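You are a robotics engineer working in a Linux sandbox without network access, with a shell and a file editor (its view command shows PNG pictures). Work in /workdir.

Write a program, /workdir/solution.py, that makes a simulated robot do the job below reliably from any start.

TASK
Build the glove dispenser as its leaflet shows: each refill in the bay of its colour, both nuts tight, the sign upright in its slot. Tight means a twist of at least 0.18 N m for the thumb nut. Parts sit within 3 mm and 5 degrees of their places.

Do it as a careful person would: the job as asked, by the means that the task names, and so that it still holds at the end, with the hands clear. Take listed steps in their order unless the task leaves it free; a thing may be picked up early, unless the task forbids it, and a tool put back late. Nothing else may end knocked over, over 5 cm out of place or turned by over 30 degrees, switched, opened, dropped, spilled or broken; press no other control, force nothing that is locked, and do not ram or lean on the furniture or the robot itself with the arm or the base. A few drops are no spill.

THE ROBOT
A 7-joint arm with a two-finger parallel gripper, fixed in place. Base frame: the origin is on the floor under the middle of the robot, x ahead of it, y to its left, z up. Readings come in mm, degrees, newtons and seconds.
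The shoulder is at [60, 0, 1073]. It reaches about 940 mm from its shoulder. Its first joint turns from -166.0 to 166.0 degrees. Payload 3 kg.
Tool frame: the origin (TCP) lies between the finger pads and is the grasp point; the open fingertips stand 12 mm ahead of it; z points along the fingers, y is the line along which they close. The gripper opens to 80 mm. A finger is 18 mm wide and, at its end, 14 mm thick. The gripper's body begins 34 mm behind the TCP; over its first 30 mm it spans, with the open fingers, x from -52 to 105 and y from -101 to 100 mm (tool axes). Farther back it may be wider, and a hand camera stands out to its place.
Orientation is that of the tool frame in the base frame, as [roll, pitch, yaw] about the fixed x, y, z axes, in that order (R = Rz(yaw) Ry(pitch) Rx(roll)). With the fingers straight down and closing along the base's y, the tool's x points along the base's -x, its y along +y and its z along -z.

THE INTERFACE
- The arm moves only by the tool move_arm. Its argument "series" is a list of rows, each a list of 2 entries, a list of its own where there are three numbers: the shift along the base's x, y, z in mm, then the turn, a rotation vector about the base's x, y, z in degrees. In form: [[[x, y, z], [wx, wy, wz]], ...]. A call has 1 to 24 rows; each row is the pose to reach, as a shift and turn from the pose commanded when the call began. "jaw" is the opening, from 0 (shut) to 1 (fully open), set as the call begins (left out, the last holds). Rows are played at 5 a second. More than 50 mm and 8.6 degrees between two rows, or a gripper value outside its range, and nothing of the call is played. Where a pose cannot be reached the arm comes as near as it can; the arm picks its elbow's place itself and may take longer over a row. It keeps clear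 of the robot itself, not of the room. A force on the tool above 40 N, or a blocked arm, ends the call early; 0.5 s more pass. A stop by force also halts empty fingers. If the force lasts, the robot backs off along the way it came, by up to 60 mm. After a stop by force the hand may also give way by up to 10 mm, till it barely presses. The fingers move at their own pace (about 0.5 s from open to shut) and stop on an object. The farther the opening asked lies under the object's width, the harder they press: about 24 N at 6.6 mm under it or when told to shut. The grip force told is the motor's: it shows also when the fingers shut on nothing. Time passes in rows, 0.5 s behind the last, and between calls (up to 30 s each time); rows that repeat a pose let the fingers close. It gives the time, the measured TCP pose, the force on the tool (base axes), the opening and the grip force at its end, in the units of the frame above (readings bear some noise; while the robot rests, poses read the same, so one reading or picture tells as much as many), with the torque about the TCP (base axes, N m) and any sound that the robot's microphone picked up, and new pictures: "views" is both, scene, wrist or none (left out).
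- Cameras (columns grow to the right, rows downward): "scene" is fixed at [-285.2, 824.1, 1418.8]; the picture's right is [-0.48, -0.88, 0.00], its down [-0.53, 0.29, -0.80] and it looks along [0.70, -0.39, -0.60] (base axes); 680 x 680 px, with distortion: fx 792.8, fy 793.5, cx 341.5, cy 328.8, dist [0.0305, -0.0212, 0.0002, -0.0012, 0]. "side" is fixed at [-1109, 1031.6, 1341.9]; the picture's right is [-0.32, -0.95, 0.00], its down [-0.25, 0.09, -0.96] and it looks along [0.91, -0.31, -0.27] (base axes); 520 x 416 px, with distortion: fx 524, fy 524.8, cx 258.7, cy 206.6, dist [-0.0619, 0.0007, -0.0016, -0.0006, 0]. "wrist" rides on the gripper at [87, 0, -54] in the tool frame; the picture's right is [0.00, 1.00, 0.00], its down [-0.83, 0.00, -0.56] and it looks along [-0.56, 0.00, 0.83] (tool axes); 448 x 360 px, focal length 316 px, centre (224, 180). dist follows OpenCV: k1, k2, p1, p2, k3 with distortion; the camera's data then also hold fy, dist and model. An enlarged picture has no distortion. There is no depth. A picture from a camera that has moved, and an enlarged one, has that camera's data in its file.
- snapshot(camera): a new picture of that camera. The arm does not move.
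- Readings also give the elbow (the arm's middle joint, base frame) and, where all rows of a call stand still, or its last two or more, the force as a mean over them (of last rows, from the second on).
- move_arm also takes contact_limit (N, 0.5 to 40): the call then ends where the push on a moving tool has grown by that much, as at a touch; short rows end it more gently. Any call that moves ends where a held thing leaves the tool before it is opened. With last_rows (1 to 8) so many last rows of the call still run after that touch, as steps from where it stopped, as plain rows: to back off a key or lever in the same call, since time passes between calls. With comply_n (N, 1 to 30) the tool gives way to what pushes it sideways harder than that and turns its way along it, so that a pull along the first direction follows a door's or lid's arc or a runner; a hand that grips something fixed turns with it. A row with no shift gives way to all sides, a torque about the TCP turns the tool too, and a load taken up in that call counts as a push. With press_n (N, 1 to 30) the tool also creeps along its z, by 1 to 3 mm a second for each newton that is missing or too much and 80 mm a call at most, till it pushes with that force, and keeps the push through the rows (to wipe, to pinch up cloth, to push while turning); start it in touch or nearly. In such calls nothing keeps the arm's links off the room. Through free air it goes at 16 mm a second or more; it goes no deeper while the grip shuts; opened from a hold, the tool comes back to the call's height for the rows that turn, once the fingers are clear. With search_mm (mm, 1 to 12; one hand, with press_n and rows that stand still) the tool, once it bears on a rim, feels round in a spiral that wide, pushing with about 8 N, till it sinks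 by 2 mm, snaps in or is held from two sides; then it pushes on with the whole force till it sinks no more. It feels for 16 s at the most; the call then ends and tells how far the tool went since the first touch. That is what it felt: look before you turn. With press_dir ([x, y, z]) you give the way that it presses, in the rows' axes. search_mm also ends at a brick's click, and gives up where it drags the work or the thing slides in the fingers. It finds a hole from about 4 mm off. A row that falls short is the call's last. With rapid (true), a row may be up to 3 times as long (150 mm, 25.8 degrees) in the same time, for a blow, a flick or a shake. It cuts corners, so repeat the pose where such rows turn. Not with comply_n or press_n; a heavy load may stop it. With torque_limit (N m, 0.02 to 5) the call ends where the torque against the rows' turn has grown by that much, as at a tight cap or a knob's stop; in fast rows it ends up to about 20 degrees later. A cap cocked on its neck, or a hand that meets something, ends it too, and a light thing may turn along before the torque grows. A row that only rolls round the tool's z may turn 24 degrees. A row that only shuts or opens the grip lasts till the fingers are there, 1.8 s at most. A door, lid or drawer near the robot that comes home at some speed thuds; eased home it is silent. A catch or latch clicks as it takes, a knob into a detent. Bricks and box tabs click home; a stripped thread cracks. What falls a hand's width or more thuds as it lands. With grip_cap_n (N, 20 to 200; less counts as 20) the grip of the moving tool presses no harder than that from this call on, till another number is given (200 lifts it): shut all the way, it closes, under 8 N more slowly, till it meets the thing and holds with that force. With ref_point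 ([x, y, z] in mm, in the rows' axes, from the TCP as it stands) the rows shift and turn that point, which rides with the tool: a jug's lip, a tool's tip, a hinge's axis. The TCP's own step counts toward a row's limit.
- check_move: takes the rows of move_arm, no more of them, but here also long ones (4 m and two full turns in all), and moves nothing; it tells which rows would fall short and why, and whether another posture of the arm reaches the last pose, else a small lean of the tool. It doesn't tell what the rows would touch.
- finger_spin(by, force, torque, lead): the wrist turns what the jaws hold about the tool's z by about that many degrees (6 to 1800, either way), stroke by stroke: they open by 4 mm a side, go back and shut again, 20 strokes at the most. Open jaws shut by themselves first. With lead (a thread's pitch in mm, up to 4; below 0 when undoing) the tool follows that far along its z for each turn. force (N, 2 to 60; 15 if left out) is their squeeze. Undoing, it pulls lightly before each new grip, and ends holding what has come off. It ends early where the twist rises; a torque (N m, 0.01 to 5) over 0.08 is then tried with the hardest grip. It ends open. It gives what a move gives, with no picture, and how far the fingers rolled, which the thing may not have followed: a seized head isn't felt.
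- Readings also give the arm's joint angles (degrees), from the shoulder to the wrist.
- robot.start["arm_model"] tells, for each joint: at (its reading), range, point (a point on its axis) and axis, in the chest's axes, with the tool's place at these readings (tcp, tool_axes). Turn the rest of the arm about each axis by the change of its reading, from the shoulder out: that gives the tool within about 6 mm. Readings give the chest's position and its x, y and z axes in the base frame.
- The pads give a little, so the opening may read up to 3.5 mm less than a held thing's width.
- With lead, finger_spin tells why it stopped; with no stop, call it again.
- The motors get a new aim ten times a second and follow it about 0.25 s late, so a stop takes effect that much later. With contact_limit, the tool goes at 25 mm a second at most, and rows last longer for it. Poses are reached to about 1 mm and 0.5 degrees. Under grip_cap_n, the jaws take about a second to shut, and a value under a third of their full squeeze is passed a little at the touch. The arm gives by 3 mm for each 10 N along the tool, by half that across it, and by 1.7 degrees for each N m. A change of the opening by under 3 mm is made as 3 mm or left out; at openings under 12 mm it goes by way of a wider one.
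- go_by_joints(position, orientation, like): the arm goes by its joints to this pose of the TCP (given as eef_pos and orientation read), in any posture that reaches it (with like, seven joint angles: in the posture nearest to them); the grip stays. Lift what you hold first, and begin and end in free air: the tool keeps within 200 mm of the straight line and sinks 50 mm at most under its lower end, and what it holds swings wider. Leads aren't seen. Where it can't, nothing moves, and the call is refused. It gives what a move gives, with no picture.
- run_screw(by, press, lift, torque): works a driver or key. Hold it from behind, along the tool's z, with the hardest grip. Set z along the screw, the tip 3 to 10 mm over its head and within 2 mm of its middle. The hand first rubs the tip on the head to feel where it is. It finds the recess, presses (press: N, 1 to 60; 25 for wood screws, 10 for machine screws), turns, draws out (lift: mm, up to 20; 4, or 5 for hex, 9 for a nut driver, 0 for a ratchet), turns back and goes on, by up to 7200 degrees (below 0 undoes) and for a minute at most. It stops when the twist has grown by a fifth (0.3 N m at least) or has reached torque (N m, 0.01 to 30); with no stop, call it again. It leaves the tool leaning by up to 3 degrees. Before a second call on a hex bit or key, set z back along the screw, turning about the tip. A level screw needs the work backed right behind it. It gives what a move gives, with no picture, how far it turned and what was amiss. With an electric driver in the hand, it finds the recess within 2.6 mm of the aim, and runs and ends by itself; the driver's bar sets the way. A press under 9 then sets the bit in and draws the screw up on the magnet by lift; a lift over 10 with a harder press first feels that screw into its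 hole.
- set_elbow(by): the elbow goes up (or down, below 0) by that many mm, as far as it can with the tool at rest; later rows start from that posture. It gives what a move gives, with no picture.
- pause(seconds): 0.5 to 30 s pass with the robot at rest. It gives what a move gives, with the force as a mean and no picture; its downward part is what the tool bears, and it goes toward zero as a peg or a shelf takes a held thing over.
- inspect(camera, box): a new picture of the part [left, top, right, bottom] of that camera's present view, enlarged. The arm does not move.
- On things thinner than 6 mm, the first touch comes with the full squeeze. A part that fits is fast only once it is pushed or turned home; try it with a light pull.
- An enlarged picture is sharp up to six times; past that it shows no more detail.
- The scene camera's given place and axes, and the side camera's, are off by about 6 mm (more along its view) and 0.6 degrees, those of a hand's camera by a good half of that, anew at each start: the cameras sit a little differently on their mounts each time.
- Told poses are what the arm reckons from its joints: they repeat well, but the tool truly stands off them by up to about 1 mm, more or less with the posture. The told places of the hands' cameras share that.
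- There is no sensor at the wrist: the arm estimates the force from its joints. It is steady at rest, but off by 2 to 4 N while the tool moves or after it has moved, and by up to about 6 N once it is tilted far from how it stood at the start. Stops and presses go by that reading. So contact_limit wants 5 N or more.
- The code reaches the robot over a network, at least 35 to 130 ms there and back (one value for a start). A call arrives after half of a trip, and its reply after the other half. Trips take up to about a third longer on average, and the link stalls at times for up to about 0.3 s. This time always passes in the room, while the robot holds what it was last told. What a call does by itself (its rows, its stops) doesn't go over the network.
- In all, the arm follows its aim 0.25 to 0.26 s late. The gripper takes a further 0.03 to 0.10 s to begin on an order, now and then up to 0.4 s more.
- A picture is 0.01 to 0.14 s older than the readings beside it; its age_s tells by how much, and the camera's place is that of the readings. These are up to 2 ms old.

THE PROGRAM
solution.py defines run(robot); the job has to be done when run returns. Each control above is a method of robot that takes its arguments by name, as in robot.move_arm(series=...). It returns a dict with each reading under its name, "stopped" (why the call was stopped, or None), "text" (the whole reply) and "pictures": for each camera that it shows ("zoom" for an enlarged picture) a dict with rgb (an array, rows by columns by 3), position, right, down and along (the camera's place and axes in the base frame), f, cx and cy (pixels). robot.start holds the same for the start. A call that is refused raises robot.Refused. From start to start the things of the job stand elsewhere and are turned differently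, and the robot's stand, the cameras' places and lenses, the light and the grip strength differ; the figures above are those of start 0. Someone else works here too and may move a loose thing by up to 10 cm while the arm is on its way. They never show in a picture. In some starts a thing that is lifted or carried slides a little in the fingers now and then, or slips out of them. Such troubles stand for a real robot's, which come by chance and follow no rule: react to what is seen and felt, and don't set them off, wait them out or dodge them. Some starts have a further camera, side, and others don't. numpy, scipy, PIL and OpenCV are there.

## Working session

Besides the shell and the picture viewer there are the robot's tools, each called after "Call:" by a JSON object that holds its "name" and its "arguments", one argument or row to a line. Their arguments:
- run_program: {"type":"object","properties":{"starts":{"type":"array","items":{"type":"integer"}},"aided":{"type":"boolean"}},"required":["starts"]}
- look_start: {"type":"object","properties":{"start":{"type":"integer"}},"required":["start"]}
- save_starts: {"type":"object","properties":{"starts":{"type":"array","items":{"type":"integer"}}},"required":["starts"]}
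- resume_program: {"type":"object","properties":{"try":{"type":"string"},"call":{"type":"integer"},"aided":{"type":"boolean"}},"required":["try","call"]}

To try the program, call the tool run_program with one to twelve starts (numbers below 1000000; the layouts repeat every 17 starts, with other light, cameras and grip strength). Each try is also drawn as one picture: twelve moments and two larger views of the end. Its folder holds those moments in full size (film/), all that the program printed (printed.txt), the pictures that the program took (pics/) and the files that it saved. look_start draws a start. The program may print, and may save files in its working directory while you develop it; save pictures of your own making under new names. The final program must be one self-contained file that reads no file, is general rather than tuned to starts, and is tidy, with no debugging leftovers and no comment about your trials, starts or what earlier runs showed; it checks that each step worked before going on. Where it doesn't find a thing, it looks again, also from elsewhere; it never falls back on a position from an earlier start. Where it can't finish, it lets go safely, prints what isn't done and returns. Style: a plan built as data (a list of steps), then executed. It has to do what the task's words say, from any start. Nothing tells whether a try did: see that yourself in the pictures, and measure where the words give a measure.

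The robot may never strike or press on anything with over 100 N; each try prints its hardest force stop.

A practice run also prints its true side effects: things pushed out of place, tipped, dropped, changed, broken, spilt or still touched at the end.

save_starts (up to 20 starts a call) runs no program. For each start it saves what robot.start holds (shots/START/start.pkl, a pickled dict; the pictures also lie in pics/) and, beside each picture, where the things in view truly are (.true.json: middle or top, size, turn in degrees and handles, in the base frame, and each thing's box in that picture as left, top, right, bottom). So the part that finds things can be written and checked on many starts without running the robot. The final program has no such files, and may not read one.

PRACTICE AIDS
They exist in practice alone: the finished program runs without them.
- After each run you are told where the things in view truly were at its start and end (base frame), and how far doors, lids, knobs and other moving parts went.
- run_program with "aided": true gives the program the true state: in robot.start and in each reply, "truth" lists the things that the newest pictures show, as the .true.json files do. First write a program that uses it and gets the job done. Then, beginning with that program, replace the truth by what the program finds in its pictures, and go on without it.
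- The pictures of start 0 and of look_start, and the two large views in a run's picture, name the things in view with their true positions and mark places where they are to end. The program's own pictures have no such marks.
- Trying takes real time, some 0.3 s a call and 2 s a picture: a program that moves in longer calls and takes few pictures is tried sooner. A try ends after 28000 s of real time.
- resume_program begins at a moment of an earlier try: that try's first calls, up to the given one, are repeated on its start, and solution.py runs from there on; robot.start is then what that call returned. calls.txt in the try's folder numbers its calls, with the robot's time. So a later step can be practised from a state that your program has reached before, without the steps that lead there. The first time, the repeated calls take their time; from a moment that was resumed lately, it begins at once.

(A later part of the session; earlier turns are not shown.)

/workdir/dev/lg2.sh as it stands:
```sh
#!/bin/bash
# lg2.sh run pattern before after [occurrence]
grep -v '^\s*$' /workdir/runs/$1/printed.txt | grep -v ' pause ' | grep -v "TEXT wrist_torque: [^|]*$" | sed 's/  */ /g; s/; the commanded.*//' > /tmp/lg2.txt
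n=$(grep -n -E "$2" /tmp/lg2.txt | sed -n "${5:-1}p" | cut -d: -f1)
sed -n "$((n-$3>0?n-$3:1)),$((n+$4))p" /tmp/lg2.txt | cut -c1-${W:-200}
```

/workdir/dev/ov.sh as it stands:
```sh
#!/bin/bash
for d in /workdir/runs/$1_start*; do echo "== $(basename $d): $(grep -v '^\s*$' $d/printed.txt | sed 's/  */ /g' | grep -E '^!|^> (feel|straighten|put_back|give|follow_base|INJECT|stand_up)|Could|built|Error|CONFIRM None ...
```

View /workdir/runs/044_start97/film.png

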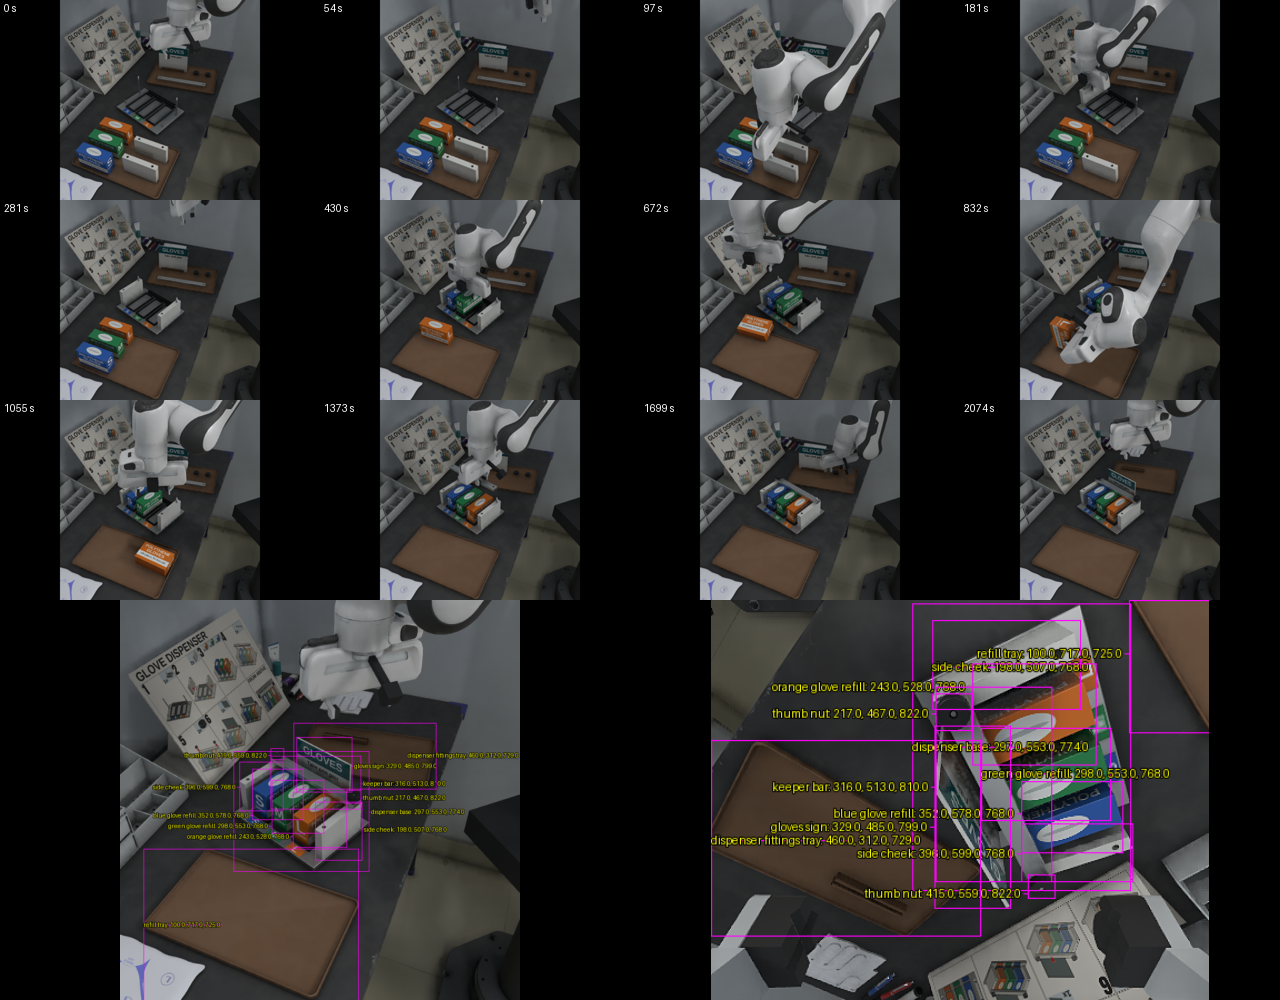

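Call:
{"name": "run_program", "arguments": {
  "starts": [103,104,105,106,107,108,109,110,111,112,113,114]
}}

```text
start 103: the program ran to its end; ended at 1098 s after 725 calls; force stops 0; side effects: none; picture: runs/045_start103/film.png
truly, at the start (base frame, mm): dispenser base middle [266.0, 627.0, 774.0], turned 45.0 degrees; side cheek middle [-45.0, 710.0, 760.0], turned -47.0 degrees; side cheek middle [9.0, 651.0, 760.0], turned -47.0 degrees; blue glove refill middle [52.0, 834.0, 760.0], turned -47.0 degrees; green glove refill middle [96.0, 786.0, 760.0], turned -47.0 degrees; orange glove refill middle [141.0, 737.0, 760.0], turned -47.0 degrees; keeper bar middle [423.0, 500.0, 729.0], turned 39.0 degrees; gloves sign middle [532.0, 469.0, 791.0], turned 39.0 degrees; thumb nut middle [432.0, 394.0, 731.0], turned -51.0 degrees; thumb nut middle [385.0, 356.0, 731.0], turned -51.0 degrees; dispenser fittings tray middle [453.0, 463.0, 729.0], turned -51.0 degrees; loose stack of plastic gloves middle [659.0, 309.0, 723.0], its own corners [[571.0, 316.0, 722.0], [663.0, 220.0, 723.0], [755.0, 326.0, 723.0], [648.0, 404.0, 722.0]], 100% lying open
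truly, at the end (base frame, mm): dispenser base middle [265.0, 625.0, 774.0], turned 44.0 degrees; side cheek middle [188.0, 549.0, 768.0], turned 44.0 degrees; side cheek middle [344.0, 702.0, 768.0], turned 45.0 degrees; blue glove refill middle [223.0, 583.0, 768.0], turned 45.0 degrees; green glove refill middle [266.0, 625.0, 768.0], turned 45.0 degrees; orange glove refill middle [308.0, 667.0, 768.0], turned 45.0 degrees; keeper bar middle [234.0, 657.0, 810.0], turned 45.0 degrees; gloves sign middle [213.0, 679.0, 799.0], turned 44.0 degrees; thumb nut middle [312.0, 733.0, 822.0], turned -5.0 degrees; thumb nut middle [157.0, 581.0, 822.0], turned -176.0 degrees; dispenser fittings tray middle [453.0, 463.0, 729.0], turned -51.0 degrees; loose stack of plastic gloves middle [659.0, 309.0, 723.0], its own corners [[571.0, 316.0, 722.0], [663.0, 220.0, 723.0], [755.0, 326.0, 723.0], [648.0, 404.0, 722.0]], 100% lying open
truly, parts that move: upper organiser drawer slides from 0 (shut) to 145 (open) mm: 0 at the start, 0 to 0 on the way, 0 at the end; lower organiser drawer slides from 0 (shut) to 145 (open) mm: 0 at the start, 0 to 0 on the way, 0 at the end

start 104: the program ran to its end; ended at 1052 s after 717 calls; force stops 0; side effects: none; picture: runs/045_start104/film.png
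truly, at the start (base frame, mm): dispenser base middle [423.0, 446.0, 774.0], turned -46.0 degrees; side cheek middle [206.0, 652.0, 760.0], turned -46.0 degrees; side cheek middle [262.0, 594.0, 760.0], turned -46.0 degrees; blue glove refill middle [300.0, 779.0, 760.0], turned -46.0 degrees; green glove refill middle [346.0, 732.0, 760.0], turned -46.0 degrees; orange glove refill middle [392.0, 684.0, 760.0], turned -46.0 degrees; keeper bar middle [624.0, 339.0, 729.0], turned 54.0 degrees; gloves sign middle [737.0, 337.0, 791.0], turned 54.0 degrees; thumb nut middle [660.0, 239.0, 731.0], turned -36.0 degrees; thumb nut middle [625.0, 190.0, 731.0], turned -36.0 degrees; dispenser fittings tray middle [663.0, 311.0, 729.0], turned -36.0 degrees
truly, at the end (base frame, mm): dispenser base middle [423.0, 445.0, 774.0], turned -46.0 degrees; side cheek middle [347.0, 524.0, 768.0], turned 134.0 degrees; side cheek middle [499.0, 368.0, 768.0], turned 134.0 degrees; blue glove refill middle [381.0, 488.0, 768.0], turned -46.0 degrees; green glove refill middle [423.0, 445.0, 768.0], turned -46.0 degrees; orange glove refill middle [464.0, 403.0, 768.0], turned -46.0 degrees; keeper bar middle [454.0, 476.0, 810.0], turned 134.0 degrees; gloves sign middle [476.0, 498.0, 799.0], turned 134.0 degrees; thumb nut middle [530.0, 398.0, 822.0], turned -87.0 degrees; thumb nut middle [378.0, 554.0, 823.0], turned -64.0 degrees; dispenser fittings tray middle [663.0, 311.0, 729.0], turned -36.0 degrees
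truly, parts that move: upper organiser drawer slides from 0 (shut) to 145 (open) mm: 0 at the start, 0 to 0 on the way, 0 at the end; lower organiser drawer slides from 0 (shut) to 145 (open) mm: 0 at the start, 0 to 0 on the way, 0 at the end

start 105: the program ran to its end; ended at 1002 s after 634 calls; force stops 0; side effects: none; picture: runs/045_start105/film.png
truly, at the start (base frame, mm): dispenser base middle [435.0, 538.0, 774.0], turned 65.0 degrees; side cheek middle [122.0, 624.0, 760.0], turned -43.0 degrees; side cheek middle [181.0, 569.0, 760.0], turned -43.0 degrees; blue glove refill middle [211.0, 755.0, 760.0], turned -43.0 degrees; green glove refill middle [259.0, 709.0, 760.0], turned -43.0 degrees; orange glove refill middle [307.0, 664.0, 760.0], turned -43.0 degrees; keeper bar middle [599.0, 355.0, 729.0], turned 39.0 degrees; gloves sign middle [708.0, 324.0, 791.0], turned 39.0 degrees; thumb nut middle [609.0, 249.0, 731.0], turned -51.0 degrees; thumb nut middle [562.0, 211.0, 731.0], turned -51.0 degrees
truly, at the end (base frame, mm): dispenser base middle [435.0, 538.0, 774.0], turned 65.0 degrees; side cheek middle [388.0, 440.0, 768.0], turned -115.0 degrees; side cheek middle [481.0, 637.0, 768.0], turned -115.0 degrees; blue glove refill middle [410.0, 484.0, 768.0], turned 65.0 degrees; green glove refill middle [436.0, 538.0, 768.0], turned 65.0 degrees; orange glove refill middle [461.0, 592.0, 768.0], turned 65.0 degrees; keeper bar middle [394.0, 556.0, 810.0], turned 65.0 degrees; gloves sign middle [367.0, 570.0, 799.0], turned 65.0 degrees; thumb nut middle [441.0, 655.0, 822.0], turned -75.0 degrees; thumb nut middle [349.0, 458.0, 822.0], turned -87.0 degrees
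truly, parts that move: upper organiser drawer slides from 0 (shut) to 145 (open) mm: 0 at the start, 0 to 0 on the way, 0 at the end; lower organiser drawer slides from 0 (shut) to 145 (open) mm: 0 at the start, 0 to 0 on the way, 0 at the end

start 106: the program ran to its end; ended at 1028 s after 690 calls; force stops 0; side effects: none; picture: runs/045_start106/film.png
truly, at the start (base frame, mm): dispenser base middle [468.0, 521.0, 774.0], turned -138.0 degrees; side cheek middle [150.0, 600.0, 760.0], turned -51.0 degrees; side cheek middle [200.0, 538.0, 760.0], turned -51.0 degrees; blue glove refill middle [256.0, 718.0, 760.0], turned -51.0 degrees; green glove refill middle [297.0, 666.0, 760.0], turned -51.0 degrees; orange glove refill middle [338.0, 615.0, 760.0], turned -51.0 degrees; keeper bar middle [611.0, 338.0, 729.0], turned 35.0 degrees; gloves sign middle [718.0, 300.0, 791.0], turned 35.0 degrees; thumb nut middle [613.0, 232.0, 731.0], turned -55.0 degrees; thumb nut middle [564.0, 197.0, 731.0], turned -55.0 degrees
truly, at the end (base frame, mm): dispenser base middle [469.0, 520.0, 774.0], turned -138.0 degrees; side cheek middle [389.0, 447.0, 768.0], turned 43.0 degrees; side cheek middle [550.0, 594.0, 768.0], turned 42.0 degrees; blue glove refill middle [514.0, 561.0, 768.0], turned 42.0 degrees; green glove refill middle [470.0, 521.0, 768.0], turned 42.0 degrees; orange glove refill middle [425.0, 481.0, 768.0], turned 42.0 degrees; keeper bar middle [498.0, 487.0, 810.0], turned 42.0 degrees; gloves sign middle [520.0, 465.0, 799.0], turned 42.0 degrees; thumb nut middle [418.0, 414.0, 822.0], turned 78.0 degrees; thumb nut middle [580.0, 561.0, 822.0], turned -41.0 degrees
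truly, parts that move: upper organiser drawer slides from 0 (shut) to 145 (open) mm: 0 at the start, 0 to 0 on the way, 0 at the end; lower organiser drawer slides from 0 (shut) to 145 (open) mm: 0 at the start, 0 to 0 on the way, 0 at the end

start 107: the program ran to its end; ended at 1253 s after 783 calls; force stops 0; side effects: none; picture: runs/045_start107/film.png
truly, at the start (base frame, mm): dispenser base middle [494.0, 514.0, 774.0], turned -124.0 degrees; side cheek middle [167.0, 625.0, 760.0], turned -46.0 degrees; side cheek middle [223.0, 567.0, 760.0], turned -46.0 degrees; blue glove refill middle [261.0, 752.0, 760.0], turned -46.0 degrees; green glove refill middle [307.0, 704.0, 760.0], turned -46.0 degrees; orange glove refill middle [353.0, 657.0, 760.0], turned -46.0 degrees; keeper bar middle [658.0, 348.0, 729.0], turned 39.0 degrees; gloves sign middle [767.0, 317.0, 791.0], turned 39.0 degrees; thumb nut middle [667.0, 242.0, 731.0], turned -51.0 degrees; thumb nut middle [620.0, 204.0, 731.0], turned -51.0 degrees
truly, at the end (base frame, mm): dispenser base middle [494.0, 513.0, 774.0], turned -124.0 degrees; side cheek middle [556.0, 604.0, 768.0], turned 56.0 degrees; side cheek middle [433.0, 423.0, 768.0], turned -124.0 degrees; blue glove refill middle [529.0, 563.0, 768.0], turned 56.0 degrees; green glove refill middle [494.0, 514.0, 768.0], turned 56.0 degrees; orange glove refill middle [461.0, 464.0, 768.0], turned 56.0 degrees; keeper bar middle [531.0, 489.0, 810.0], turned 56.0 degrees; gloves sign middle [556.0, 472.0, 799.0], turned 56.0 degrees; thumb nut middle [469.0, 399.0, 822.0], turned 75.0 degrees; thumb nut middle [592.0, 579.0, 822.0], turned 99.0 degrees
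truly, parts that move: upper organiser drawer slides from 0 (shut) to 145 (open) mm: 0 at the start, 0 to 0 on the way, 0 at the end; lower organiser drawer slides from 0 (shut) to 145 (open) mm: 0 at the start, 0 to 0 on the way, 0 at the end

start 108: the program ran to its end; ended at 1061 s after 676 calls; force stops 0; side effects: none; picture: runs/045_start108/film.png
truly, at the start (base frame, mm): dispenser base middle [469.0, 513.0, 774.0], turned -49.0 degrees; side cheek middle [178.0, 633.0, 760.0], turned -43.0 degrees; side cheek middle [236.0, 579.0, 760.0], turned -43.0 degrees; blue glove refill middle [265.0, 765.0, 760.0], turned -43.0 degrees; green glove refill middle [313.0, 720.0, 760.0], turned -43.0 degrees; orange glove refill middle [362.0, 675.0, 760.0], turned -43.0 degrees; keeper bar middle [635.0, 339.0, 729.0], turned 42.0 degrees; gloves sign middle [746.0, 313.0, 791.0], turned 42.0 degrees; thumb nut middle [649.0, 234.0, 731.0], turned -48.0 degrees; thumb nut middle [604.0, 194.0, 731.0], turned -48.0 degrees
truly, at the end (base frame, mm): dispenser base middle [469.0, 512.0, 774.0], turned -49.0 degrees; side cheek middle [398.0, 596.0, 768.0], turned 131.0 degrees; side cheek middle [541.0, 430.0, 768.0], turned 131.0 degrees; blue glove refill middle [430.0, 558.0, 768.0], turned -49.0 degrees; green glove refill middle [469.0, 513.0, 768.0], turned -49.0 degrees; orange glove refill middle [508.0, 467.0, 768.0], turned -49.0 degrees; keeper bar middle [503.0, 541.0, 810.0], turned 131.0 degrees; gloves sign middle [526.0, 561.0, 799.0], turned 131.0 degrees; thumb nut middle [574.0, 459.0, 822.0], turned -91.0 degrees; thumb nut middle [432.0, 624.0, 822.0], turned 83.0 degrees
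truly, parts that move: upper organiser drawer slides from 0 (shut) to 145 (open) mm: 0 at the start, 0 to 0 on the way, 0 at the end; lower organiser drawer slides from 0 (shut) to 145 (open) mm: 0 at the start, 0 to 0 on the way, 0 at the end

start 109: the program ran to its end; ended at 1027 s after 642 calls; force stops 0; side effects: none; picture: runs/045_start109/film.png
truly, at the start (base frame, mm): dispenser base middle [522.0, 491.0, 774.0], turned 40.0 degrees; side cheek middle [239.0, 629.0, 760.0], turned -44.0 degrees; side cheek middle [297.0, 573.0, 760.0], turned -44.0 degrees; blue glove refill middle [329.0, 759.0, 760.0], turned -44.0 degrees; green glove refill middle [376.0, 713.0, 760.0], turned -44.0 degrees; orange glove refill middle [424.0, 667.0, 760.0], turned -44.0 degrees; keeper bar middle [658.0, 315.0, 729.0], turned 59.0 degrees; gloves sign middle [771.0, 322.0, 791.0], turned 59.0 degrees; thumb nut middle [701.0, 218.0, 731.0], turned -31.0 degrees; thumb nut middle [670.0, 166.0, 731.0], turned -31.0 degrees; dispenser fittings tray middle [699.0, 290.0, 729.0], turned -31.0 degrees
truly, at the end (base frame, mm): dispenser base middle [521.0, 491.0, 774.0], turned 40.0 degrees; side cheek middle [438.0, 420.0, 768.0], turned 39.0 degrees; side cheek middle [605.0, 561.0, 768.0], turned 40.0 degrees; blue glove refill middle [476.0, 452.0, 768.0], turned 40.0 degrees; green glove refill middle [522.0, 491.0, 768.0], turned 40.0 degrees; orange glove refill middle [567.0, 530.0, 768.0], turned 40.0 degrees; keeper bar middle [493.0, 525.0, 810.0], turned 40.0 degrees; gloves sign middle [473.0, 548.0, 800.0], turned 40.0 degrees; thumb nut middle [576.0, 595.0, 822.0], turned -170.0 degrees; thumb nut middle [409.0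, 454.0, 822.0], turned -174.0 degrees; dispenser fittings tray middle [699.0, 290.0, 729.0], turned -31.0 degrees
truly, parts that move: upper organiser drawer slides from 0 (shut) to 145 (open) mm: 0 at the start, 0 to 0 on the way, 0 at the end; lower organiser drawer slides from 0 (shut) to 145 (open) mm: 0 at the start, 0 to 0 on the way, 0 at the end

start 110: the program ran to its end; ended at 1056 s after 699 calls; force stops 0; side effects: none; picture: runs/045_start110/film.png
truly, at the start (base frame, mm): dispenser base middle [476.0, 437.0, 774.0], turned 29.0 degrees; side cheek middle [282.0, 650.0, 760.0], turned -47.0 degrees; side cheek middle [337.0, 591.0, 760.0], turned -47.0 degrees; blue glove refill middle [378.0, 775.0, 760.0], turned -47.0 degrees; green glove refill middle [423.0, 727.0, 760.0], turned -47.0 degrees; orange glove refill middle [469.0, 679.0, 760.0], turned -47.0 degrees; keeper bar middle [652.0, 264.0, 729.0], turned 41.0 degrees; gloves sign middle [762.0, 237.0, 791.0], turned 41.0 degrees; thumb nut middle [665.0, 158.0, 731.0], turned -49.0 degrees; thumb nut middle [620.0, 118.0, 731.0], turned -49.0 degrees
truly, at the end (base frame, mm): dispenser base middle [476.0, 437.0, 774.0], turned 29.0 degrees; side cheek middle [381.0, 383.0, 768.0], turned 29.0 degrees; side cheek middle [572.0, 490.0, 768.0], turned 30.0 degrees; blue glove refill middle [425.0, 407.0, 768.0], turned 29.0 degrees; green glove refill middle [477.0, 437.0, 768.0], turned 30.0 degrees; orange glove refill middle [529.0, 467.0, 768.0], turned 29.0 degrees; keeper bar middle [455.0, 476.0, 810.0], turned -150.0 degrees; gloves sign middle [440.0, 502.0, 800.0], turned 29.0 degrees; thumb nut middle [550.0, 529.0, 822.0], turned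 -90.0 degrees; thumb nut middle [360.0, 422.0, 822.0], turned 116.0 degrees
truly, parts that move: upper organiser drawer slides from 0 (shut) to 145 (open) mm: 0 at the start, 0 to 0 on the way, 0 at the end; lower organiser drawer slides from 0 (shut) to 145 (open) mm: 0 at the start, 0 to 0 on the way, 0 at the end

start 111: the program ran to its end; ended at 1025 s after 700 calls; force stops 0; side effects: none; picture: runs/045_start111/film.png
truly, at the start (base frame, mm): dispenser base middle [338.0, 371.0, 774.0], turned 73.0 degrees; side cheek middle [91.0, 542.0, 760.0], turned -46.0 degrees; side cheek middle [147.0, 484.0, 760.0], turned -46.0 degrees; blue glove refill middle [185.0, 669.0, 760.0], turned -46.0 degrees; green glove refill middle [231.0, 622.0, 760.0], turned -46.0 degrees; orange glove refill middle [277.0, 575.0, 760.0], turned -46.0 degrees; keeper bar middle [515.0, 208.0, 729.0], turned 40.0 degrees; gloves sign middle [625.0, 178.0, 791.0], turned 40.0 degrees; thumb nut middle [526.0, 102.0, 731.0], turned -50.0 degrees; thumb nut middle [480.0, 63.0, 731.0], turned -50.0 degrees; dispenser fittings tray middle [546.0, 171.0, 729.0], turned -50.0 degrees; loose stack of plastic gloves middle [800.0, 97.0, 723.0], its own corners [[713.0, 104.0, 722.0], [805.0, 8.0, 723.0], [897.0, 113.0, 723.0], [790.0, 191.0, 722.0]], 100% lying open
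truly, at the end (base frame, mm): dispenser base middle [337.0, 370.0, 774.0], turned 73.0 degrees; side cheek middle [370.0, 474.0, 768.0], turned -107.0 degrees; side cheek middle [304.0, 265.0, 768.0], turned -107.0 degrees; blue glove refill middle [319.0, 313.0, 768.0], turned -107.0 degrees; green glove refill middle [337.0, 370.0, 768.0], turned -107.0 degrees; orange glove refill middle [355.0, 427.0, 768.0], turned -107.0 degrees; keeper bar middle [296.0, 383.0, 810.0], turned 73.0 degrees; gloves sign middle [266.0, 392.0, 799.0], turned 73.0 degrees; thumb nut middle [327.0, 487.0, 822.0], turned -74.0 degrees; thumb nut middle [263.0, 279.0, 822.0], turned -89.0 degrees; dispenser fittings tray middle [546.0, 171.0, 729.0], turned -50.0 degrees; loose stack of plastic gloves middle [800.0, 97.0, 723.0], its own corners [[713.0, 104.0, 722.0], [805.0, 8.0, 723.0], [897.0, 113.0, 723.0], [790.0, 191.0, 722.0]], 100% lying open
truly, parts that move: upper organiser drawer slides from 0 (shut) to 145 (open) mm: 0 at the start, 0 to 0 on the way, 0 at the end; lower organiser drawer slides from 0 (shut) to 145 (open) mm: 0 at the start, 0 to 0 on the way, 0 at the end

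start 112: the program ran to its end; ended at 1110 s after 784 calls; force stops 0; side effects: none; picture: runs/045_start112/film.png
truly, at the start (base frame, mm): dispenser base middle [382.0, 492.0, 774.0], turned -157.0 degrees; side cheek middle [96.0, 637.0, 760.0], turned -47.0 degrees; side cheek middle [150.0, 578.0, 760.0], turned -47.0 degrees; blue glove refill middle [192.0, 762.0, 760.0], turned -47.0 degrees; green glove refill middle [237.0, 714.0, 760.0], turned -47.0 degrees; orange glove refill middle [282.0, 665.0, 760.0], turned -47.0 degrees; keeper bar middle [528.0, 294.0, 729.0], turned 28.0 degrees; gloves sign middle [628.0, 242.0, 791.0], turned 28.0 degrees; thumb nut middle [515.0, 189.0, 731.0], turned -62.0 degrees; thumb nut middle [462.0, 161.0, 731.0], turned -62.0 degrees; refill tray middle [180.0, 660.0, 725.0], turned -47.0 degrees
truly, at the end (base frame, mm): dispenser base middle [383.0, 490.0, 774.0], turned -156.0 degrees; side cheek middle [482.0, 535.0, 768.0], turned 24.0 degrees; side cheek middle [284.0, 445.0, 768.0], turned 24.0 degrees; blue glove refill middle [438.0, 515.0, 768.0], turned 24.0 degrees; green glove refill middle [383.0, 490.0, 768.0], turned 24.0 degrees; orange glove refill middle [329.0, 465.0, 768.0], turned 24.0 degrees; keeper bar middle [401.0, 450.0, 810.0], turned 24.0 degrees; gloves sign middle [413.0, 422.0, 799.0], turned -156.0 degrees; thumb nut middle [302.0, 405.0, 822.0], turned 50.0 degrees; thumb nut middle [500.0, 495.0, 822.0], turned -60.0 degrees; refill tray middle [180.0, 660.0, 725.0], turned -47.0 degrees
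truly, parts that move: upper organiser drawer slides from 0 (shut) to 145 (open) mm: 0 at the start, 0 to 0 on the way, 0 at the end; lower organiser drawer slides from 0 (shut) to 145 (open) mm: 0 at the start, 0 to 0 on the way, 0 at the end

start 113: the program ran to its end; ended at 1153 s after 832 calls; force stops 0; side effects: none; picture: runs/045_start113/film.png
truly, at the start (base frame, mm): dispenser base middle [318.0, 563.0, 774.0], turned -48.0 degrees; side cheek middle [6.0, 664.0, 760.0], turned -48.0 degrees; side cheek middle [59.0, 605.0, 760.0], turned -48.0 degrees; blue glove refill middle [104.0, 788.0, 760.0], turned -48.0 degrees; green glove refill middle [148.0, 739.0, 760.0], turned -48.0 degrees; orange glove refill middle [192.0, 690.0, 760.0], turned -48.0 degrees; keeper bar middle [479.0, 406.0, 729.0], turned 39.0 degrees; gloves sign middle [588.0, 374.0, 791.0], turned 39.0 degrees; thumb nut middle [487.0, 300.0, 731.0], turned -51.0 degrees; thumb nut middle [440.0, 263.0, 731.0], turned -51.0 degrees; dispenser fittings tray middle [509.0, 369.0, 729.0], turned -51.0 degrees
truly, at the end (base frame, mm): dispenser base middle [318.0, 562.0, 774.0], turned -47.0 degrees; side cheek middle [245.0, 642.0, 768.0], turned 132.0 degrees; side cheek middle [393.0, 483.0, 768.0], turned -47.0 degrees; blue glove refill middle [277.0, 606.0, 768.0], turned 133.0 degrees; green glove refill middle [319.0, 562.0, 768.0], turned 133.0 degrees; orange glove refill middle [359.0, 518.0, 768.0], turned -47.0 degrees; keeper bar middle [351.0, 592.0, 810.0], turned 133.0 degrees; gloves sign middle [373.0, 613.0, 800.0], turned 133.0 degrees; thumb nut middle [425.0, 512.0, 822.0], turned -74.0 degrees; thumb nut middle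 [276.0, 671.0, 822.0], turned 28.0 degrees; dispenser fittings tray middle [508.0, 370.0, 729.0], turned -51.0 degrees
truly, parts that move: upper organiser drawer slides from 0 (shut) to 145 (open) mm: 0 at the start, 0 to 0 on the way, 0 at the end; lower organiser drawer slides from 0 (shut) to 145 (open) mm: 0 at the start, 0 to 0 on the way, 0 at the end

start 114: the program ran to its end; ended at 1078 s after 742 calls; force stops 0; side effects: none; picture: runs/045_start114/film.png
truly, at the start (base frame, mm): dispenser base middle [297.0, 553.0, 774.0], turned -155.0 degrees; side cheek middle [16.0, 692.0, 760.0], turned -47.0 degrees; side cheek middle [71.0, 634.0, 760.0], turned -47.0 degrees; blue glove refill middle [111.0, 818.0, 760.0], turned -47.0 degrees; green glove refill middle [157.0, 770.0, 760.0], turned -47.0 degrees; orange glove refill middle [202.0, 722.0, 760.0], turned -47.0 degrees; keeper bar middle [423.0, 342.0, 729.0], turned 51.0 degrees; gloves sign middle [536.0, 334.0, 791.0], turned 51.0 degrees; thumb nut middle [454.0, 240.0, 731.0], turned -39.0 degrees; thumb nut middle [416.0, 193.0, 731.0], turned -39.0 degrees; refill tray middle [100.0, 716.0, 725.0], turned -47.0 degrees
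truly, at the end (base frame, mm): dispenser base middle [298.0, 553.0, 774.0], turned -154.0 degrees; side cheek middle [396.0, 601.0, 768.0], turned 26.0 degrees; side cheek middle [199.0, 506.0, 768.0], turned 26.0 degrees; blue glove refill middle [352.0, 579.0, 768.0], turned 26.0 degrees; green glove refill middle [298.0, 552.0, 768.0], turned 26.0 degrees; orange glove refill middle [244.0, 527.0, 768.0], turned 26.0 degrees; keeper bar middle [317.0, 513.0, 810.0], turned 26.0 degrees; gloves sign middle [330.0, 486.0, 799.0], turned -154.0 degrees; thumb nut middle [219.0, 466.0, 822.0], turned 59.0 degrees; thumb nut middle [415.0, 561.0, 822.0], turned -41.0 degrees; refill tray middle [100.0, 716.0, 725.0], turned -47.0 degrees
truly, parts that move: upper organiser drawer slides from 0 (shut) to 145 (open) mm: 0 at the start, 0 to 0 on the way, 0 at the end; lower organiser drawer slides from 0 (shut) to 145 (open) mm: 0 at the start, 0 to 0 on the way, 0 at the end
```

```bash
cd /workdir && cat dev/judge.py | head -30; python dev/judge.py <<'EOF'
103;265 625 44;188 549;344 702;223 583;266 625;308 667;234 657;213 679;312 733;157 581
104;423 445 -46;347 524;499 368;381 488;423 445;464 403;454 476;476 498;530 398;378 554
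105;435 538 65;388 440;481 637;410 484;436 538;461 592;394 556;367 570;441 655;349 458
106;469 520 -138;389 447;550 594;514 561;470 521;425 481;498 487;520 465;418 414;580 561
107;494 513 -124;556 604;433 423;529 563;494 514;461 464;531 489;556 472;469 399;592 579
108;469 512 -49;398 596;541 430;430 558;469 513;508 467;503 541;526 561;574 459;432 624
109;521 491 40;438 420;605 561;476 452;522 491;567 530;493 525;473 548;576 595;409 454
110;476 437 29;381 383;572 490;425 407;477 437;529 467;455 476;440 502;550 529;360 422
111;337 370 73;370 474;304 265;319 313;337 370;355 427;296 383;266 392;327 487;263 279
112;383 490 -156;482 535;284 445;438 515;383 490;329 465;401 450;413 422;302 405;500 495
113;318 562 -47;245 642;393 483;277 606;319 562;359 518;351 592;373 613;425 512;276 671
114;298 553 -154;396 601;199 506;352 579;298 552;244 527;317 513;330 486;219 466;415 561
EOF
dev/ov.sh 045
```

```text
"""stdin: one line per try: start; base x y yaw; cheek x y; cheek; blue; green; orange; bar; sign; nut; nut"""
import sys,numpy as np
from scipy.optimize import least_squares
for l in sys.stdin:
    if not l.strip(): continue
    f=[np.array(t.split(),float) for t in l.split(';')]; s=int(f[0][0]); b=f[1]; P=np.array(f[2:])
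    def loc(v):
        a=np.radians(v[2]); R=np.array([[np.cos(a),-np.sin(a)],[np.sin(a),np.cos(a)]]); return (P-v[:2])@R
    L=loc(b); T=np.array([[np.sign(L[0,0])*109,0],[np.sign(L[1,0])*109,0],*[[round(L[k,0]/60)*60,0] for k in (2,3,4)],[0,44],[0,74.5],[np.sign(L[7,0])*109,44],[np.sign(L[8,0])*109,44]])
    v=least_squares(lambda v:np.r_[(loc(v)-T)[[7,8]].ravel(),v[:2]-b[:2],(v[2]-b[2])],b).x
    E=loc(v)-T; e=np.linalg.norm(E,axis=1)
    print(s,'bays',T[2:5,0].astype(int),'cheeks',e[:2].round(1),'refills',e[2:5].round(1),'bar',e[5].round(1),'sign',E[6].round(1),'nuts',e[7:].round(1),'WORST',e.max().round(1))
103 bays [-60   0  60] cheeks [0.8 1. ] refills [0.8 0.9 0.3] bar 0.5 sign [0.2 0.3] nuts [0.4 0.6] WORST 1.0
104 bays [-60   0  60] cheeks [0.8 0.9] refills [0.3 0.4 0.9] bar 0.2 sign [-0.6  0.6] nuts [0.3 0.1] WORST 0.9
105 bays [-60   0  60] cheeks [1.2 0.3] refills [0.6 1.1 0.8] bar 1.2 sign [0.3 0.6] nuts [0.3 0.2] WORST 1.2
106 bays [-60   0  60] cheeks [0.5 0.7] refills [0.7 1.2 1.3] bar 1.0 sign [-0.6  0.4] nuts [0.3 0.5] WORST 1.3
107 bays [-60   0  60] cheeks [0.7 0.5] refills [1.1 0.5 0.7] bar 0.6 sign [-0.5  0. ] nuts [0.4 0.2] WORST 1.1
108 bays [-60   0  60] cheeks [1.  0.4] refills [0.3 0.7 0.6] bar 0.3 sign [ 0.2 -0. ] nuts [0.3 0.4] WORST 1.0
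109 bays [-60   0  60] cheeks [0.7 0.8] refills [1.  1.1 0.4] bar 0.6 sign [0.2 0. ] nuts [0.2 0.3] WORST 1.1
110 bays [-60   0  60] cheeks [0.8 0.7] refills [1.2 0.6 0.6] bar 0.6 sign [ 0.1 -0.1] nuts [0.2 0.3] WORST 1.2
111 bays [-60   0  60] cheeks [0.9 1.3] refills [0.5 0.1 0.5] bar 1.0 sign [ 0.1 -0.1] nuts [0.2 0.2] WORST 1.3
112 bays [-60   0  60] cheeks [0.2 0.4] refills [0.5 0.1 0.8] bar 0.1 sign [ 0.7 -0.1] nuts [0.2 0.3] WORST 0.8
113 bays [-60   0  60] cheeks [1.4 1. ] refills [0.6 0.8 0.3] bar 0.7 sign [-0.1  0.6] nuts [0.2 0.3] WORST 1.4
114 bays [-60   0  60] cheeks [0.4 0.9] refills [0.3 1.1 0.2] bar 0.5 sign [ 0.3 -0.1] nuts [0.1 0.1] WORST 1.1
== 045_start103: ! surround: the green refill is not where it was|The dispenser is built.|
== 045_start104: The dispenser is built.|
== 045_start105: The dispenser is built.|
== 045_start106: The dispenser is built.|
== 045_start107: ! line_up: stopped in row 15: the held thing left the tool|2 > stand_up cheek|! set_down: stopped in row 6: the held thing left the tool|> feel_round|The dispenser is built.|
== 045_start108: ! insert: stopped in row 2: the held thing left the tool|The dispenser is built.|
== 045_start109: ! gauge: the arm fell short|The dispenser is built.|
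== 045_start110: > straighten|> feel_round|> straighten|The dispenser is built.|
== 045_start111: The dispenser is built.|
== 045_start112: > straighten|> feel_round|! insert: the cheek does not go into its place|The dispenser is built.|
== 045_start113: ! line_up: stopped in row 6: the held thing left the tool|! surround: the thumb nut is not where it was|The dispenser is built.|
== 045_start114: ! surround: the blue refill is not where it was|The dispenser is built.|
```

```bash
cd /workdir && echo ---104; grep -n "HEIGHT\|> tighten\|SEAT thumb" runs/045_start104/printed.txt | cut -c1-150; echo ---109; W=230 dev/lg2.sh 045_start109 "! gauge" 14 12; echo ---112; W=200 dev/lg2.sh 045_start112 "! insert" 62 3 | grep -v "pause\|TEXT"
```

```text
---104
503:> tighten left thumb nut
511: HEIGHT follow_nut 6.549213363246736
542: HEIGHT follow_nut 5.040637124386308
582: HEIGHT follow_nut 1.0702733785624332
594: HEIGHT stands_fast True
605: SEAT thumb nut [-0.03  0.05  0.42  0.27 -0.06 -0.  ]
660:> tighten right thumb nut
668: HEIGHT follow_nut 6.919482417948643
682: HEIGHT follow_nut 6.203915251944295
722: HEIGHT follow_nut 1.9807220663226417
734: HEIGHT stands_fast False
757: HEIGHT follow_nut 1.5528039750583957
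769: HEIGHT stands_fast False
785: HEIGHT follow_nut 0.7882709853801089
797: HEIGHT stands_fast False
809: HEIGHT follow_nut 0.6157782637797027
821: HEIGHT stands_fast True
833: SEAT thumb nut [ 0.19  0.18  0.19 -0.1  -0.13  0.  ]
929: SEAT thumb nut [ 0.05 -0.16  0.35  0.03 -0.24 -0.  ]
931: SEAT thumb nut [ 0.12  0.03 -0.14  0.04 -0.26 -0.  ]
---109
 #575 t926 move_a 2 [[0.4, 0.1, -0.0], [0.0, 0.0, 0.0]] -> [763.8, 308.9, 878.9] F[-2.1, 0.5, 0.3] g21.5/0.0 q[8, 56, 26, 64, -24, 64, -25] 
 #576 t927 move_a 2 [[0.4, 0.1, -0.0], [0.0, 0.0, 0.0]] -> [765.1, 309.6, 879.0] F[-1.8, 0.4, 0.2] g21.5/0.1 q[8, 57, 25, 64, -24, 64, -25] 
 #577 t928 move_a 2 [[-0.4, -0.3, -0.0], [0.0, 0.0, 0.0]] -> [764.1, 309.0, 878.6] F[-2.2, -1.4, 0.0] g21.5/0.0 q[8, 56, 25, 64, -24, 64, -25] 
 #578 t930 move_a 7 [[-0.0, -0.0, -33.2], [0.0, 0.0, 0.0]] {'contact_limit': 7} -> [764.5, 309.3, 845.4] F[-0.4, -0.7, -0.6] g21.5/0.1 q[9, 59, 24, 64, -24, 61, -25] 
> take sign
 #579 t931 move_a 2 [[0.0, 0.0, 0.0], [0.0, 0.0, 0.0]] {'jaw': 0.0} -> [764.3, 309.3, 845.4] F[-1.0, -0.5, 0.5] g4.1/23.9 q[9, 59, 24, 64, -24, 61, -25] 
 #580 t932 move_a 5 [[0.0, 0.0, 25.0], [0.0, 0.0, 0.0]] -> [763.9, 309.1, 870.2] F[-2.1, -1.6, -0.1] g3.2/24.1 q[8, 57, 25, 64, -24, 63, -25] 
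> line_up
 #581 t934 move_a 6 [[0.0, 0.0, 135.7], [0.0, 0.0, 0.0]] -> [764.2, 309.0, 1006.3] F[-1.0, -0.5, -0.8] g3.2/24.2 q[9, 50, 26, 57, -20, 77, -27] 
 #582 t938 move_a 12 [[-318.2, 247.9, -0.5], [0.4, 0.1, -18.5]] -> [445.8, 556.4, 1006.0] F[-1.6, -0.5, -0.5] g2.9/24.2 q[28, 30, 33, 92, -17, 63, 25] 
 FIT93 see_load x15 sup 0.73 col 0.84 seen 0.63 moved [-1.19 0.16 -1.69 7.69 -0.14 0.01] at [456.73 564.84 949.65] yaw 130.30 pics [584, 585]
 FIT94 refit_base x9 sup 0.79 col 0.99 seen 0.46 moved [ 0.62 0.62 0.11 -0. 0.01 -0.07] at [522.18 491.3 730.79] yaw 40.26 pics [584, 585]
> gauge
 #586 t945 move_a 10 [[8.5, -18.4, -123.6], [4.6, -6.3, -0.1]] -> [455.5, 541.1, 890.4] F[2.2, 1.4, 14.7] g3.2/23.7 q[29, 34, 27, 105, -27, 39, 31] 
! gauge: Trouble the arm fell short
> recover
 #589 t951 move_a 15 [[0.0, 0.0, 115.4], [0.0, 0.0, 0.0]] -> [454.8, 538.8, 997.5] F[-2.4, 0.7, -1.6] g3.2/24.1 q[24, 24, 34, 103, -20, 50, 27] 
> fit sign
> line_up
 #590 t952 move_a 2 [[0.0, 0.0, 7.9], [0.0, 0.0, 0.0]] -> [454.6, 538.7, 1004.9] F[-0.4, 0.1, -2.3] g3.2/24.1 q[24, 24, 34, 103, -20, 51, 26] 
 #591 t953 move_a 2 [[-14.8, 15.6, 0.2], [0.2, 0.2, 0.2]] -> [439.9, 554.1, 1005.2] F[-0.6, -1.8, 0.2] g3.2/24.0 q[26, 25, 34, 102, -20, 52, 28] 
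 FIT95 see_load x15 sup 0.79 col 0.26 seen 0.54 moved [ 0.03 7.44 -2.15 4.76 -0.14 0.04] at [451.52 561.98 949.49] yaw 130.44 pics [594, 595]
 FIT96 refit_base x1 sup 0.83 col 1.00 seen 0.40 moved [ 0.02 -0.03 0.38 0.01 0.02 -0.01] at [522.22 491.29 731.17] yaw 40.25 pics [594, 595]
> gauge
 #596 t960 move_a 10 [[16.3, -14.0, -122.0], [3.0, -3.7, -0.2]] -> [456.7, 541.7, 890.2] F[1.2, 0.7, 11.2] g3.2/23.8 q[29, 33, 26, 108, -30, 33, 34] 
 #597 t961 move_a 3 [[-0.0, -0.0, -11.8], [0.0, 0.0, 0.0]] -> [456.4, 542.7, 887.2] F[-2.6, -3.5, 28.2] g3.5/23.7 q[30, 33, 25, 108, -32, 31, 36] 
 #598 t962 move_a 2 [[0.0, 0.0, 0.0], [-0.4, 0.4, 0.1]] -> [456.4, 542.7, 887.2] F[-0.9, -1.9, 27.4] g3.2/23.5 q[30, 33, 26, 108, -32, 31, 35] 
---112
 #90 t108 move_a 3 [[13.5, -26.7, 61.1], [-7.6, -3.3, 0.0]] {'jaw': 1.0} -> [495.1, 510.4, 954.6] F[-0.3, 0.0, -1.8] g80.0/0.0 q[34, 32, 21, 92, -20, 64, -51] 
 FIT8 refit_base x1 sup 0.82 col 0.94 seen 0.78 moved [ 0.38 -0.26 -0.54 0.02 -0.01 0.01] at [383.38 493.22 731.28] yaw -156.83 pics [92]
 #93 t112 move_a 11 [[-31.7, 5.7, 0.7], [0.2, -0.2, -70.0]] {'jaw': 1.0} -> [463.5, 515.7, 955.0] F[0.1, -0.2, 0.4] g80.0/0.1 q[41, 30, 13, 92, -6, 66, 13] 
 FIT9 refit_base x1 sup 0.82 col 1.00 seen 0.50 moved [-0.42 0.65 0.57 0. -0.01 0.01] at [384.03 492.79 731.85] yaw -156.82 pics [95]
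 FIT10 pose_at_seat x1 sup 0.93 col 1.00 seen 0.95 moved [-0.24 -0.29 -0.36 -0.25 0.1 -0.13] at [484.27 536.02 768.2 ] yaw -156.95 pics [92, 95]
 SEAT cheek [-0.24 -0.29 -0.36 -0.25 0.1 -0.13]
> fit right cheek
> survey
 PARTS [('sign', [628.8, 243.3, 791.7]), ('blue refill', [193.1, 763.7, 759.2]), ('green refill', [238.6, 715.4, 759.5]), ('orange refill', [283.4, 666.8, 759.3]), ('cheek', [151.3, 578.9, 760.5]), ('
 GRASP cheek cost 0.17 gap 36.0 grip [-0. 0. 25.5] pitch 0 posture [215.07 37.95] [299.2 -49.59]
> surround cheek
 GRASP cheek cost 0.17 gap 36.0 grip [-0. 0. 25.5] pitch 0 posture [215.07 37.95] [299.2 -49.59]
 #96 t116 move_a 10 [[-312.2, 63.2, -61.7], [5.9, -5.9, 0.2]] {'jaw': 1.0} -> [150.9, 579.1, 893.7] F[1.2, -1.0, -0.4] g80.0/0.1 q[61, 22, 21, 119, -11, 41, 46] 
 #97 t118 move_a 3 [[0.4, -0.2, -47.7], [-0.1, -0.2, 0.1]] {'jaw': 1.0, 'contact_limit': 12} -> [152.1, 578.7, 846.2] F[-0.3, 1.0, 0.7] g80.0/0.2 q[62, 27, 19, 119, -15, 36, 48] 
 FIT11 see_loose x1 sup 1.00 col 1.00 seen 1.00 moved [-0.46 -0.28 -0.33 -0.02 0.02 -0.06] at [151.83 578.73 760.19] yaw 133.04 pics [99]
 GRASP cheek cost 0.17 gap 36.0 grip [-0. 0. 25.5] pitch 0 posture [215.08 37.96] [299.2 -49.59]
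 #100 t122 move_a 2 [[-0.3, 0.0, -29.6], [-0.1, 0.2, -0.5]] {'jaw': 0.45, 'contact_limit': 12} -> [151.2, 578.6, 816.3] F[0.1, 0.3, 0.9] g36.3/0.0 q[63, 31, 17, 119, -17, 33, 49] 
 FIT12 see_loose x1 sup 1.00 col 1.00 seen 1.00 moved [ 0.08 -0.21 -0.06 -0.05 -0.04 0.04] at [151.93 578.94 760.13] yaw 133.08 pics [102]
 #103 t124 move_a 2 [[0.4, 0.2, 0.0], [0.0, 0.0, 0.0]] -> [152.2, 578.7, 816.4] F[-0.5, 0.3, 1.2] g36.3/0.1 q[63, 31, 17, 119, -17, 33, 49] 
 #104 t126 move_a 7 [[-0.0, -0.0, -30.8], [0.0, 0.0, 0.0]] {'contact_limit': 7} -> [151.3, 579.5, 785.6] F[0.1, 0.5, 0.3] g36.3/0.0 q[65, 35, 16, 118, -18, 30, 51] 
> take cheek
 #105 t127 move_a 2 [[0.0, 0.0, 0.0], [0.0, 0.0, 0.0]] {'jaw': 0.0} -> [151.4, 579.4, 785.8] F[0.1, 0.6, 1.0] g18.1/24.1 q[64, 35, 16, 118, -18, 30, 50] 
 #106 t129 move_a 5 [[0.0, 0.0, 25.0], [0.0, 0.0, 0.0]] -> [151.8, 578.7, 810.2] F[-0.5, -0.9, -1.7] g18.1/24.0 q[63, 32, 17, 118, -16, 32, 49] 
> line_up
 #107 t130 move_a 6 [[0.0, 0.0, 136.9], [0.0, 0.0, 0.0]] -> [151.6, 578.6, 947.3] F[-0.2, -0.7, -0.2] g18.1/23.5 q[59, 16, 23, 118, -8, 47, 44] 
 #108 t133 move_a 11 [[126.8, -117.2, -0.5], [0.1, -0.4, 70.2]] -> [279.1, 461.5, 946.8] F[-0.4, 0.2, -0.7] g18.1/24.2 q[40, 4, 25, 134, -3, 42, -46] 
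 FIT13 see_load x1 sup 0.98 col 1.00 seen 0.65 moved [-1.54 1.64 0.26 -0.16 0.41 0.07] at [280.66 461.01 921.39] yaw -157.03 pics [111, 112]
 FIT14 refit_base x1 sup 0.92 col 1.00 seen 0.36 moved [ 0.12 -0.7 -0.07 0. -0.01 -0.05] at [383.64 493.39 731.77] yaw -156.87 pics [111, 112]
 #113 t137 move_a 3 [[-4.7, 6.8, -44.3], [-0.6, 0.3, 0.2]] -> [273.2, 468.5, 902.7] F[0.7, -0.5, 0.2] g18.1/24.6 q[41, 11, 24, 134, -8, 37, -42] 
 FIT15 see_load x1 sup 0.93 col 1.00 seen 0.65 moved [-0.22 0.1 -0.27 0. 0.1 -0. ] at [275.59 467.52 877.23] yaw -156.63 pics [115, 116]
 FIT16 refit_base x1 sup 0.94 col 0.87 seen 0.32 moved [-0.01 -0.2 -0.27 -0. -0.02 0. ] at [383.57 493.58 731.5 ] yaw -156.87 pics [115, 116]
 FIT17 refine_base x1 sup 0.94 col 0.50 seen 0.11 moved [-0.02 0.02 0.23 -0. -0. -0. ] at [383.6 493.57 731.74] yaw -156.87 pics [116]
> insert
 #117 t140 move_a 3 [[7.8, -16.9, -3.1], [0.0, 0.4, -0.2]] -> [282.2, 452.0, 899.5] F[-1.0, 1.4, -1.3] g18.1/23.7 q[40, 9, 24, 136, -6, 36, -45] 
 #118 t141 move_a 2 [[-0.0, -0.0, -4.7], [0.0, 0.0, 0.0]] -> [281.9, 452.1, 895.1] F[-1.9, -0.1, 1.0] g18.1/23.7 q[40, 10, 24, 136, -7, 36, -44] 
 #119 t142 move_a 2 [[-0.4, -0.2, -0.0], [0.0, 0.0, 0.0]] -> [281.5, 451.3, 894.4] F[-0.7, 0.3, 0.9] g18.1/24.6 q[40, 10, 24, 136, -7, 36, -44] 
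 #120 t143 move_a 2 [[-0.2, 0.3, 0.0], [0.0, 0.0, 0.0]] -> [281.5, 451.3, 894.5] F[-0.7, 0.3, 0.9] g18.1/23.9 q[40, 10, 24, 136, -7, 36, -44] 
 #121 t144 move_a 2 [[-0.2, 0.3, 0.0], [0.0, 0.0, 0.0]] -> [281.4, 452.6, 894.2] F[-1.6, -0.8, 0.9] g18.1/23.9 q[40, 10, 24, 136, -7, 36, -44] 
 #122 t145 move_a 2 [[-0.1, -0.5, 0.0], [0.0, 0.0, 0.0]] -> [280.9, 451.8, 894.3] F[-1.3, -0.7, 0.6] g18.1/24.4 q[40, 10, 24, 136, -7, 36, -44] 
 #123 t146 move_a 5 [[-0.0, -0.0, -9.0], [0.0, 0.0, 0.0]] {'contact_limit': 10} -> [280.9, 451.7, 886.0] F[-1.2, -1.3, 0.3] g18.1/23.8 q[40, 11, 24, 136, -8, 34, -44] 
 OFF [ 0.2 -0.12 92.25 0.07 -0.18 -0.17]
 #124 t148 move_a 22 [[-0.0, -0.0, -86.2], [0.0, 0.0, 0.0]] {'contact_limit': 10} -> [280.2, 452.1, 875.7] F[-2.6, 1.5, -0.9] g18.1/23.9 q[40, 13, 23, 136, -9, 33, -42] stopped in row 5: the force on 
 OFF [ 0.61 -0.8 82.15 -0.03 0.02 -0.16]
 FIT18 see_load x1 sup 0.95 col 1.00 seen 0.65 moved [ 0.18 0.44 0.58 1.69 -0.25 -0.07] at [282.33 450.66 850.89] yaw -157.10 pics [127]
 OFF [ 0.79 -0.36 82.83 1.66 -0.24 -0.23]
> straighten
 #128 t151 move_a 3 [[0.2, -1.6, 2.0], [1.6, 0.4, 0.2]] -> [281.0, 450.2, 877.8] F[-1.2, 1.7, -1.9] g18.1/23.5 q[39, 12, 24, 138, -7, 31, -45] 
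 #129 t152 move_a 2 [[0.0, 0.0, 0.0], [-0.1, -0.1, -0.2]] -> [281.0, 450.5, 877.7] F[-0.8, 0.9, -1.1] g18.1/24.3 q[39, 12, 24, 138, -7, 31, -44] 
 #130 t153 move_a 2 [[0.0, 0.0, 0.0], [0.1, -0.0, 0.1]] -> [281.0, 450.2, 877.8] F[-1.0, 2.4, -1.4] g18.1/24.3 q[39, 12, 24, 138, -7, 31, -45] 
 OFF [ 0.71 0.91 84.58 -0.14 -0.03 -0.13]
 #131 t154 move_a 20 [[-0.0, -0.0, -78.6], [0.0, 0.0, 0.0]] {'contact_limit': 15.0} -> [280.3, 452.3, 874.9] F[-2.5, 3.1, -0.6] g18.1/23.6 q[39, 12, 24, 137, -7, 31, -44] stopped in row 4: the force o
 OFF [ 0.66 -0.57 81.97 -0.54 0.07 -0.04]
 FIT19 see_load x1 sup 1.00 col 1.00 seen 0.65 moved [ 0.24 1. 0.31 2.25 -0.06 -0. ] at [282.65 449.89 850.34] yaw -156.91 pics [135]
 OFF [ 0.81 0.47 82.27 1.71 0.01 -0.04]
> feel_round
 #136 t167 move_a 5 [[0.0, 0.0, 0.0], [0.0, 0.0, 0.0]] {'press_n': 10, 'search_mm': 3, 'press_dir': [0, 0, -1]} -> [278.5, 457.7, 868.5] F[0.0, -2.6, 2.3] g18.1/24.0 q[44, 15, 21, 133, -16, 38, -34] s
 OFF [ 0.26 -2.68 76.11 9.61 0. -1.32]
 FIT20 see_load x1 sup 0.97 col 1.00 seen 0.65 moved [-0.08 -0.15 -0.06 0.11 -0.1 0.02] at [281.94 453.17 844.19] yaw -158.18 pics [139]
 OFF [ 0.18 -2.82 76.13 9.72 -0.1 -1.31]
! insert: Trouble the cheek does not go into its place
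> recover
 #141 t173 move_a 11 [[0.0, 0.0, 86.6], [0.0, 0.0, 0.0]] -> [278.3, 457.7, 955.3] F[0.0, -0.3, -1.9] g18.1/23.3 q[42, 5, 24, 131, -8, 49, -40] 
> fit right cheek
```

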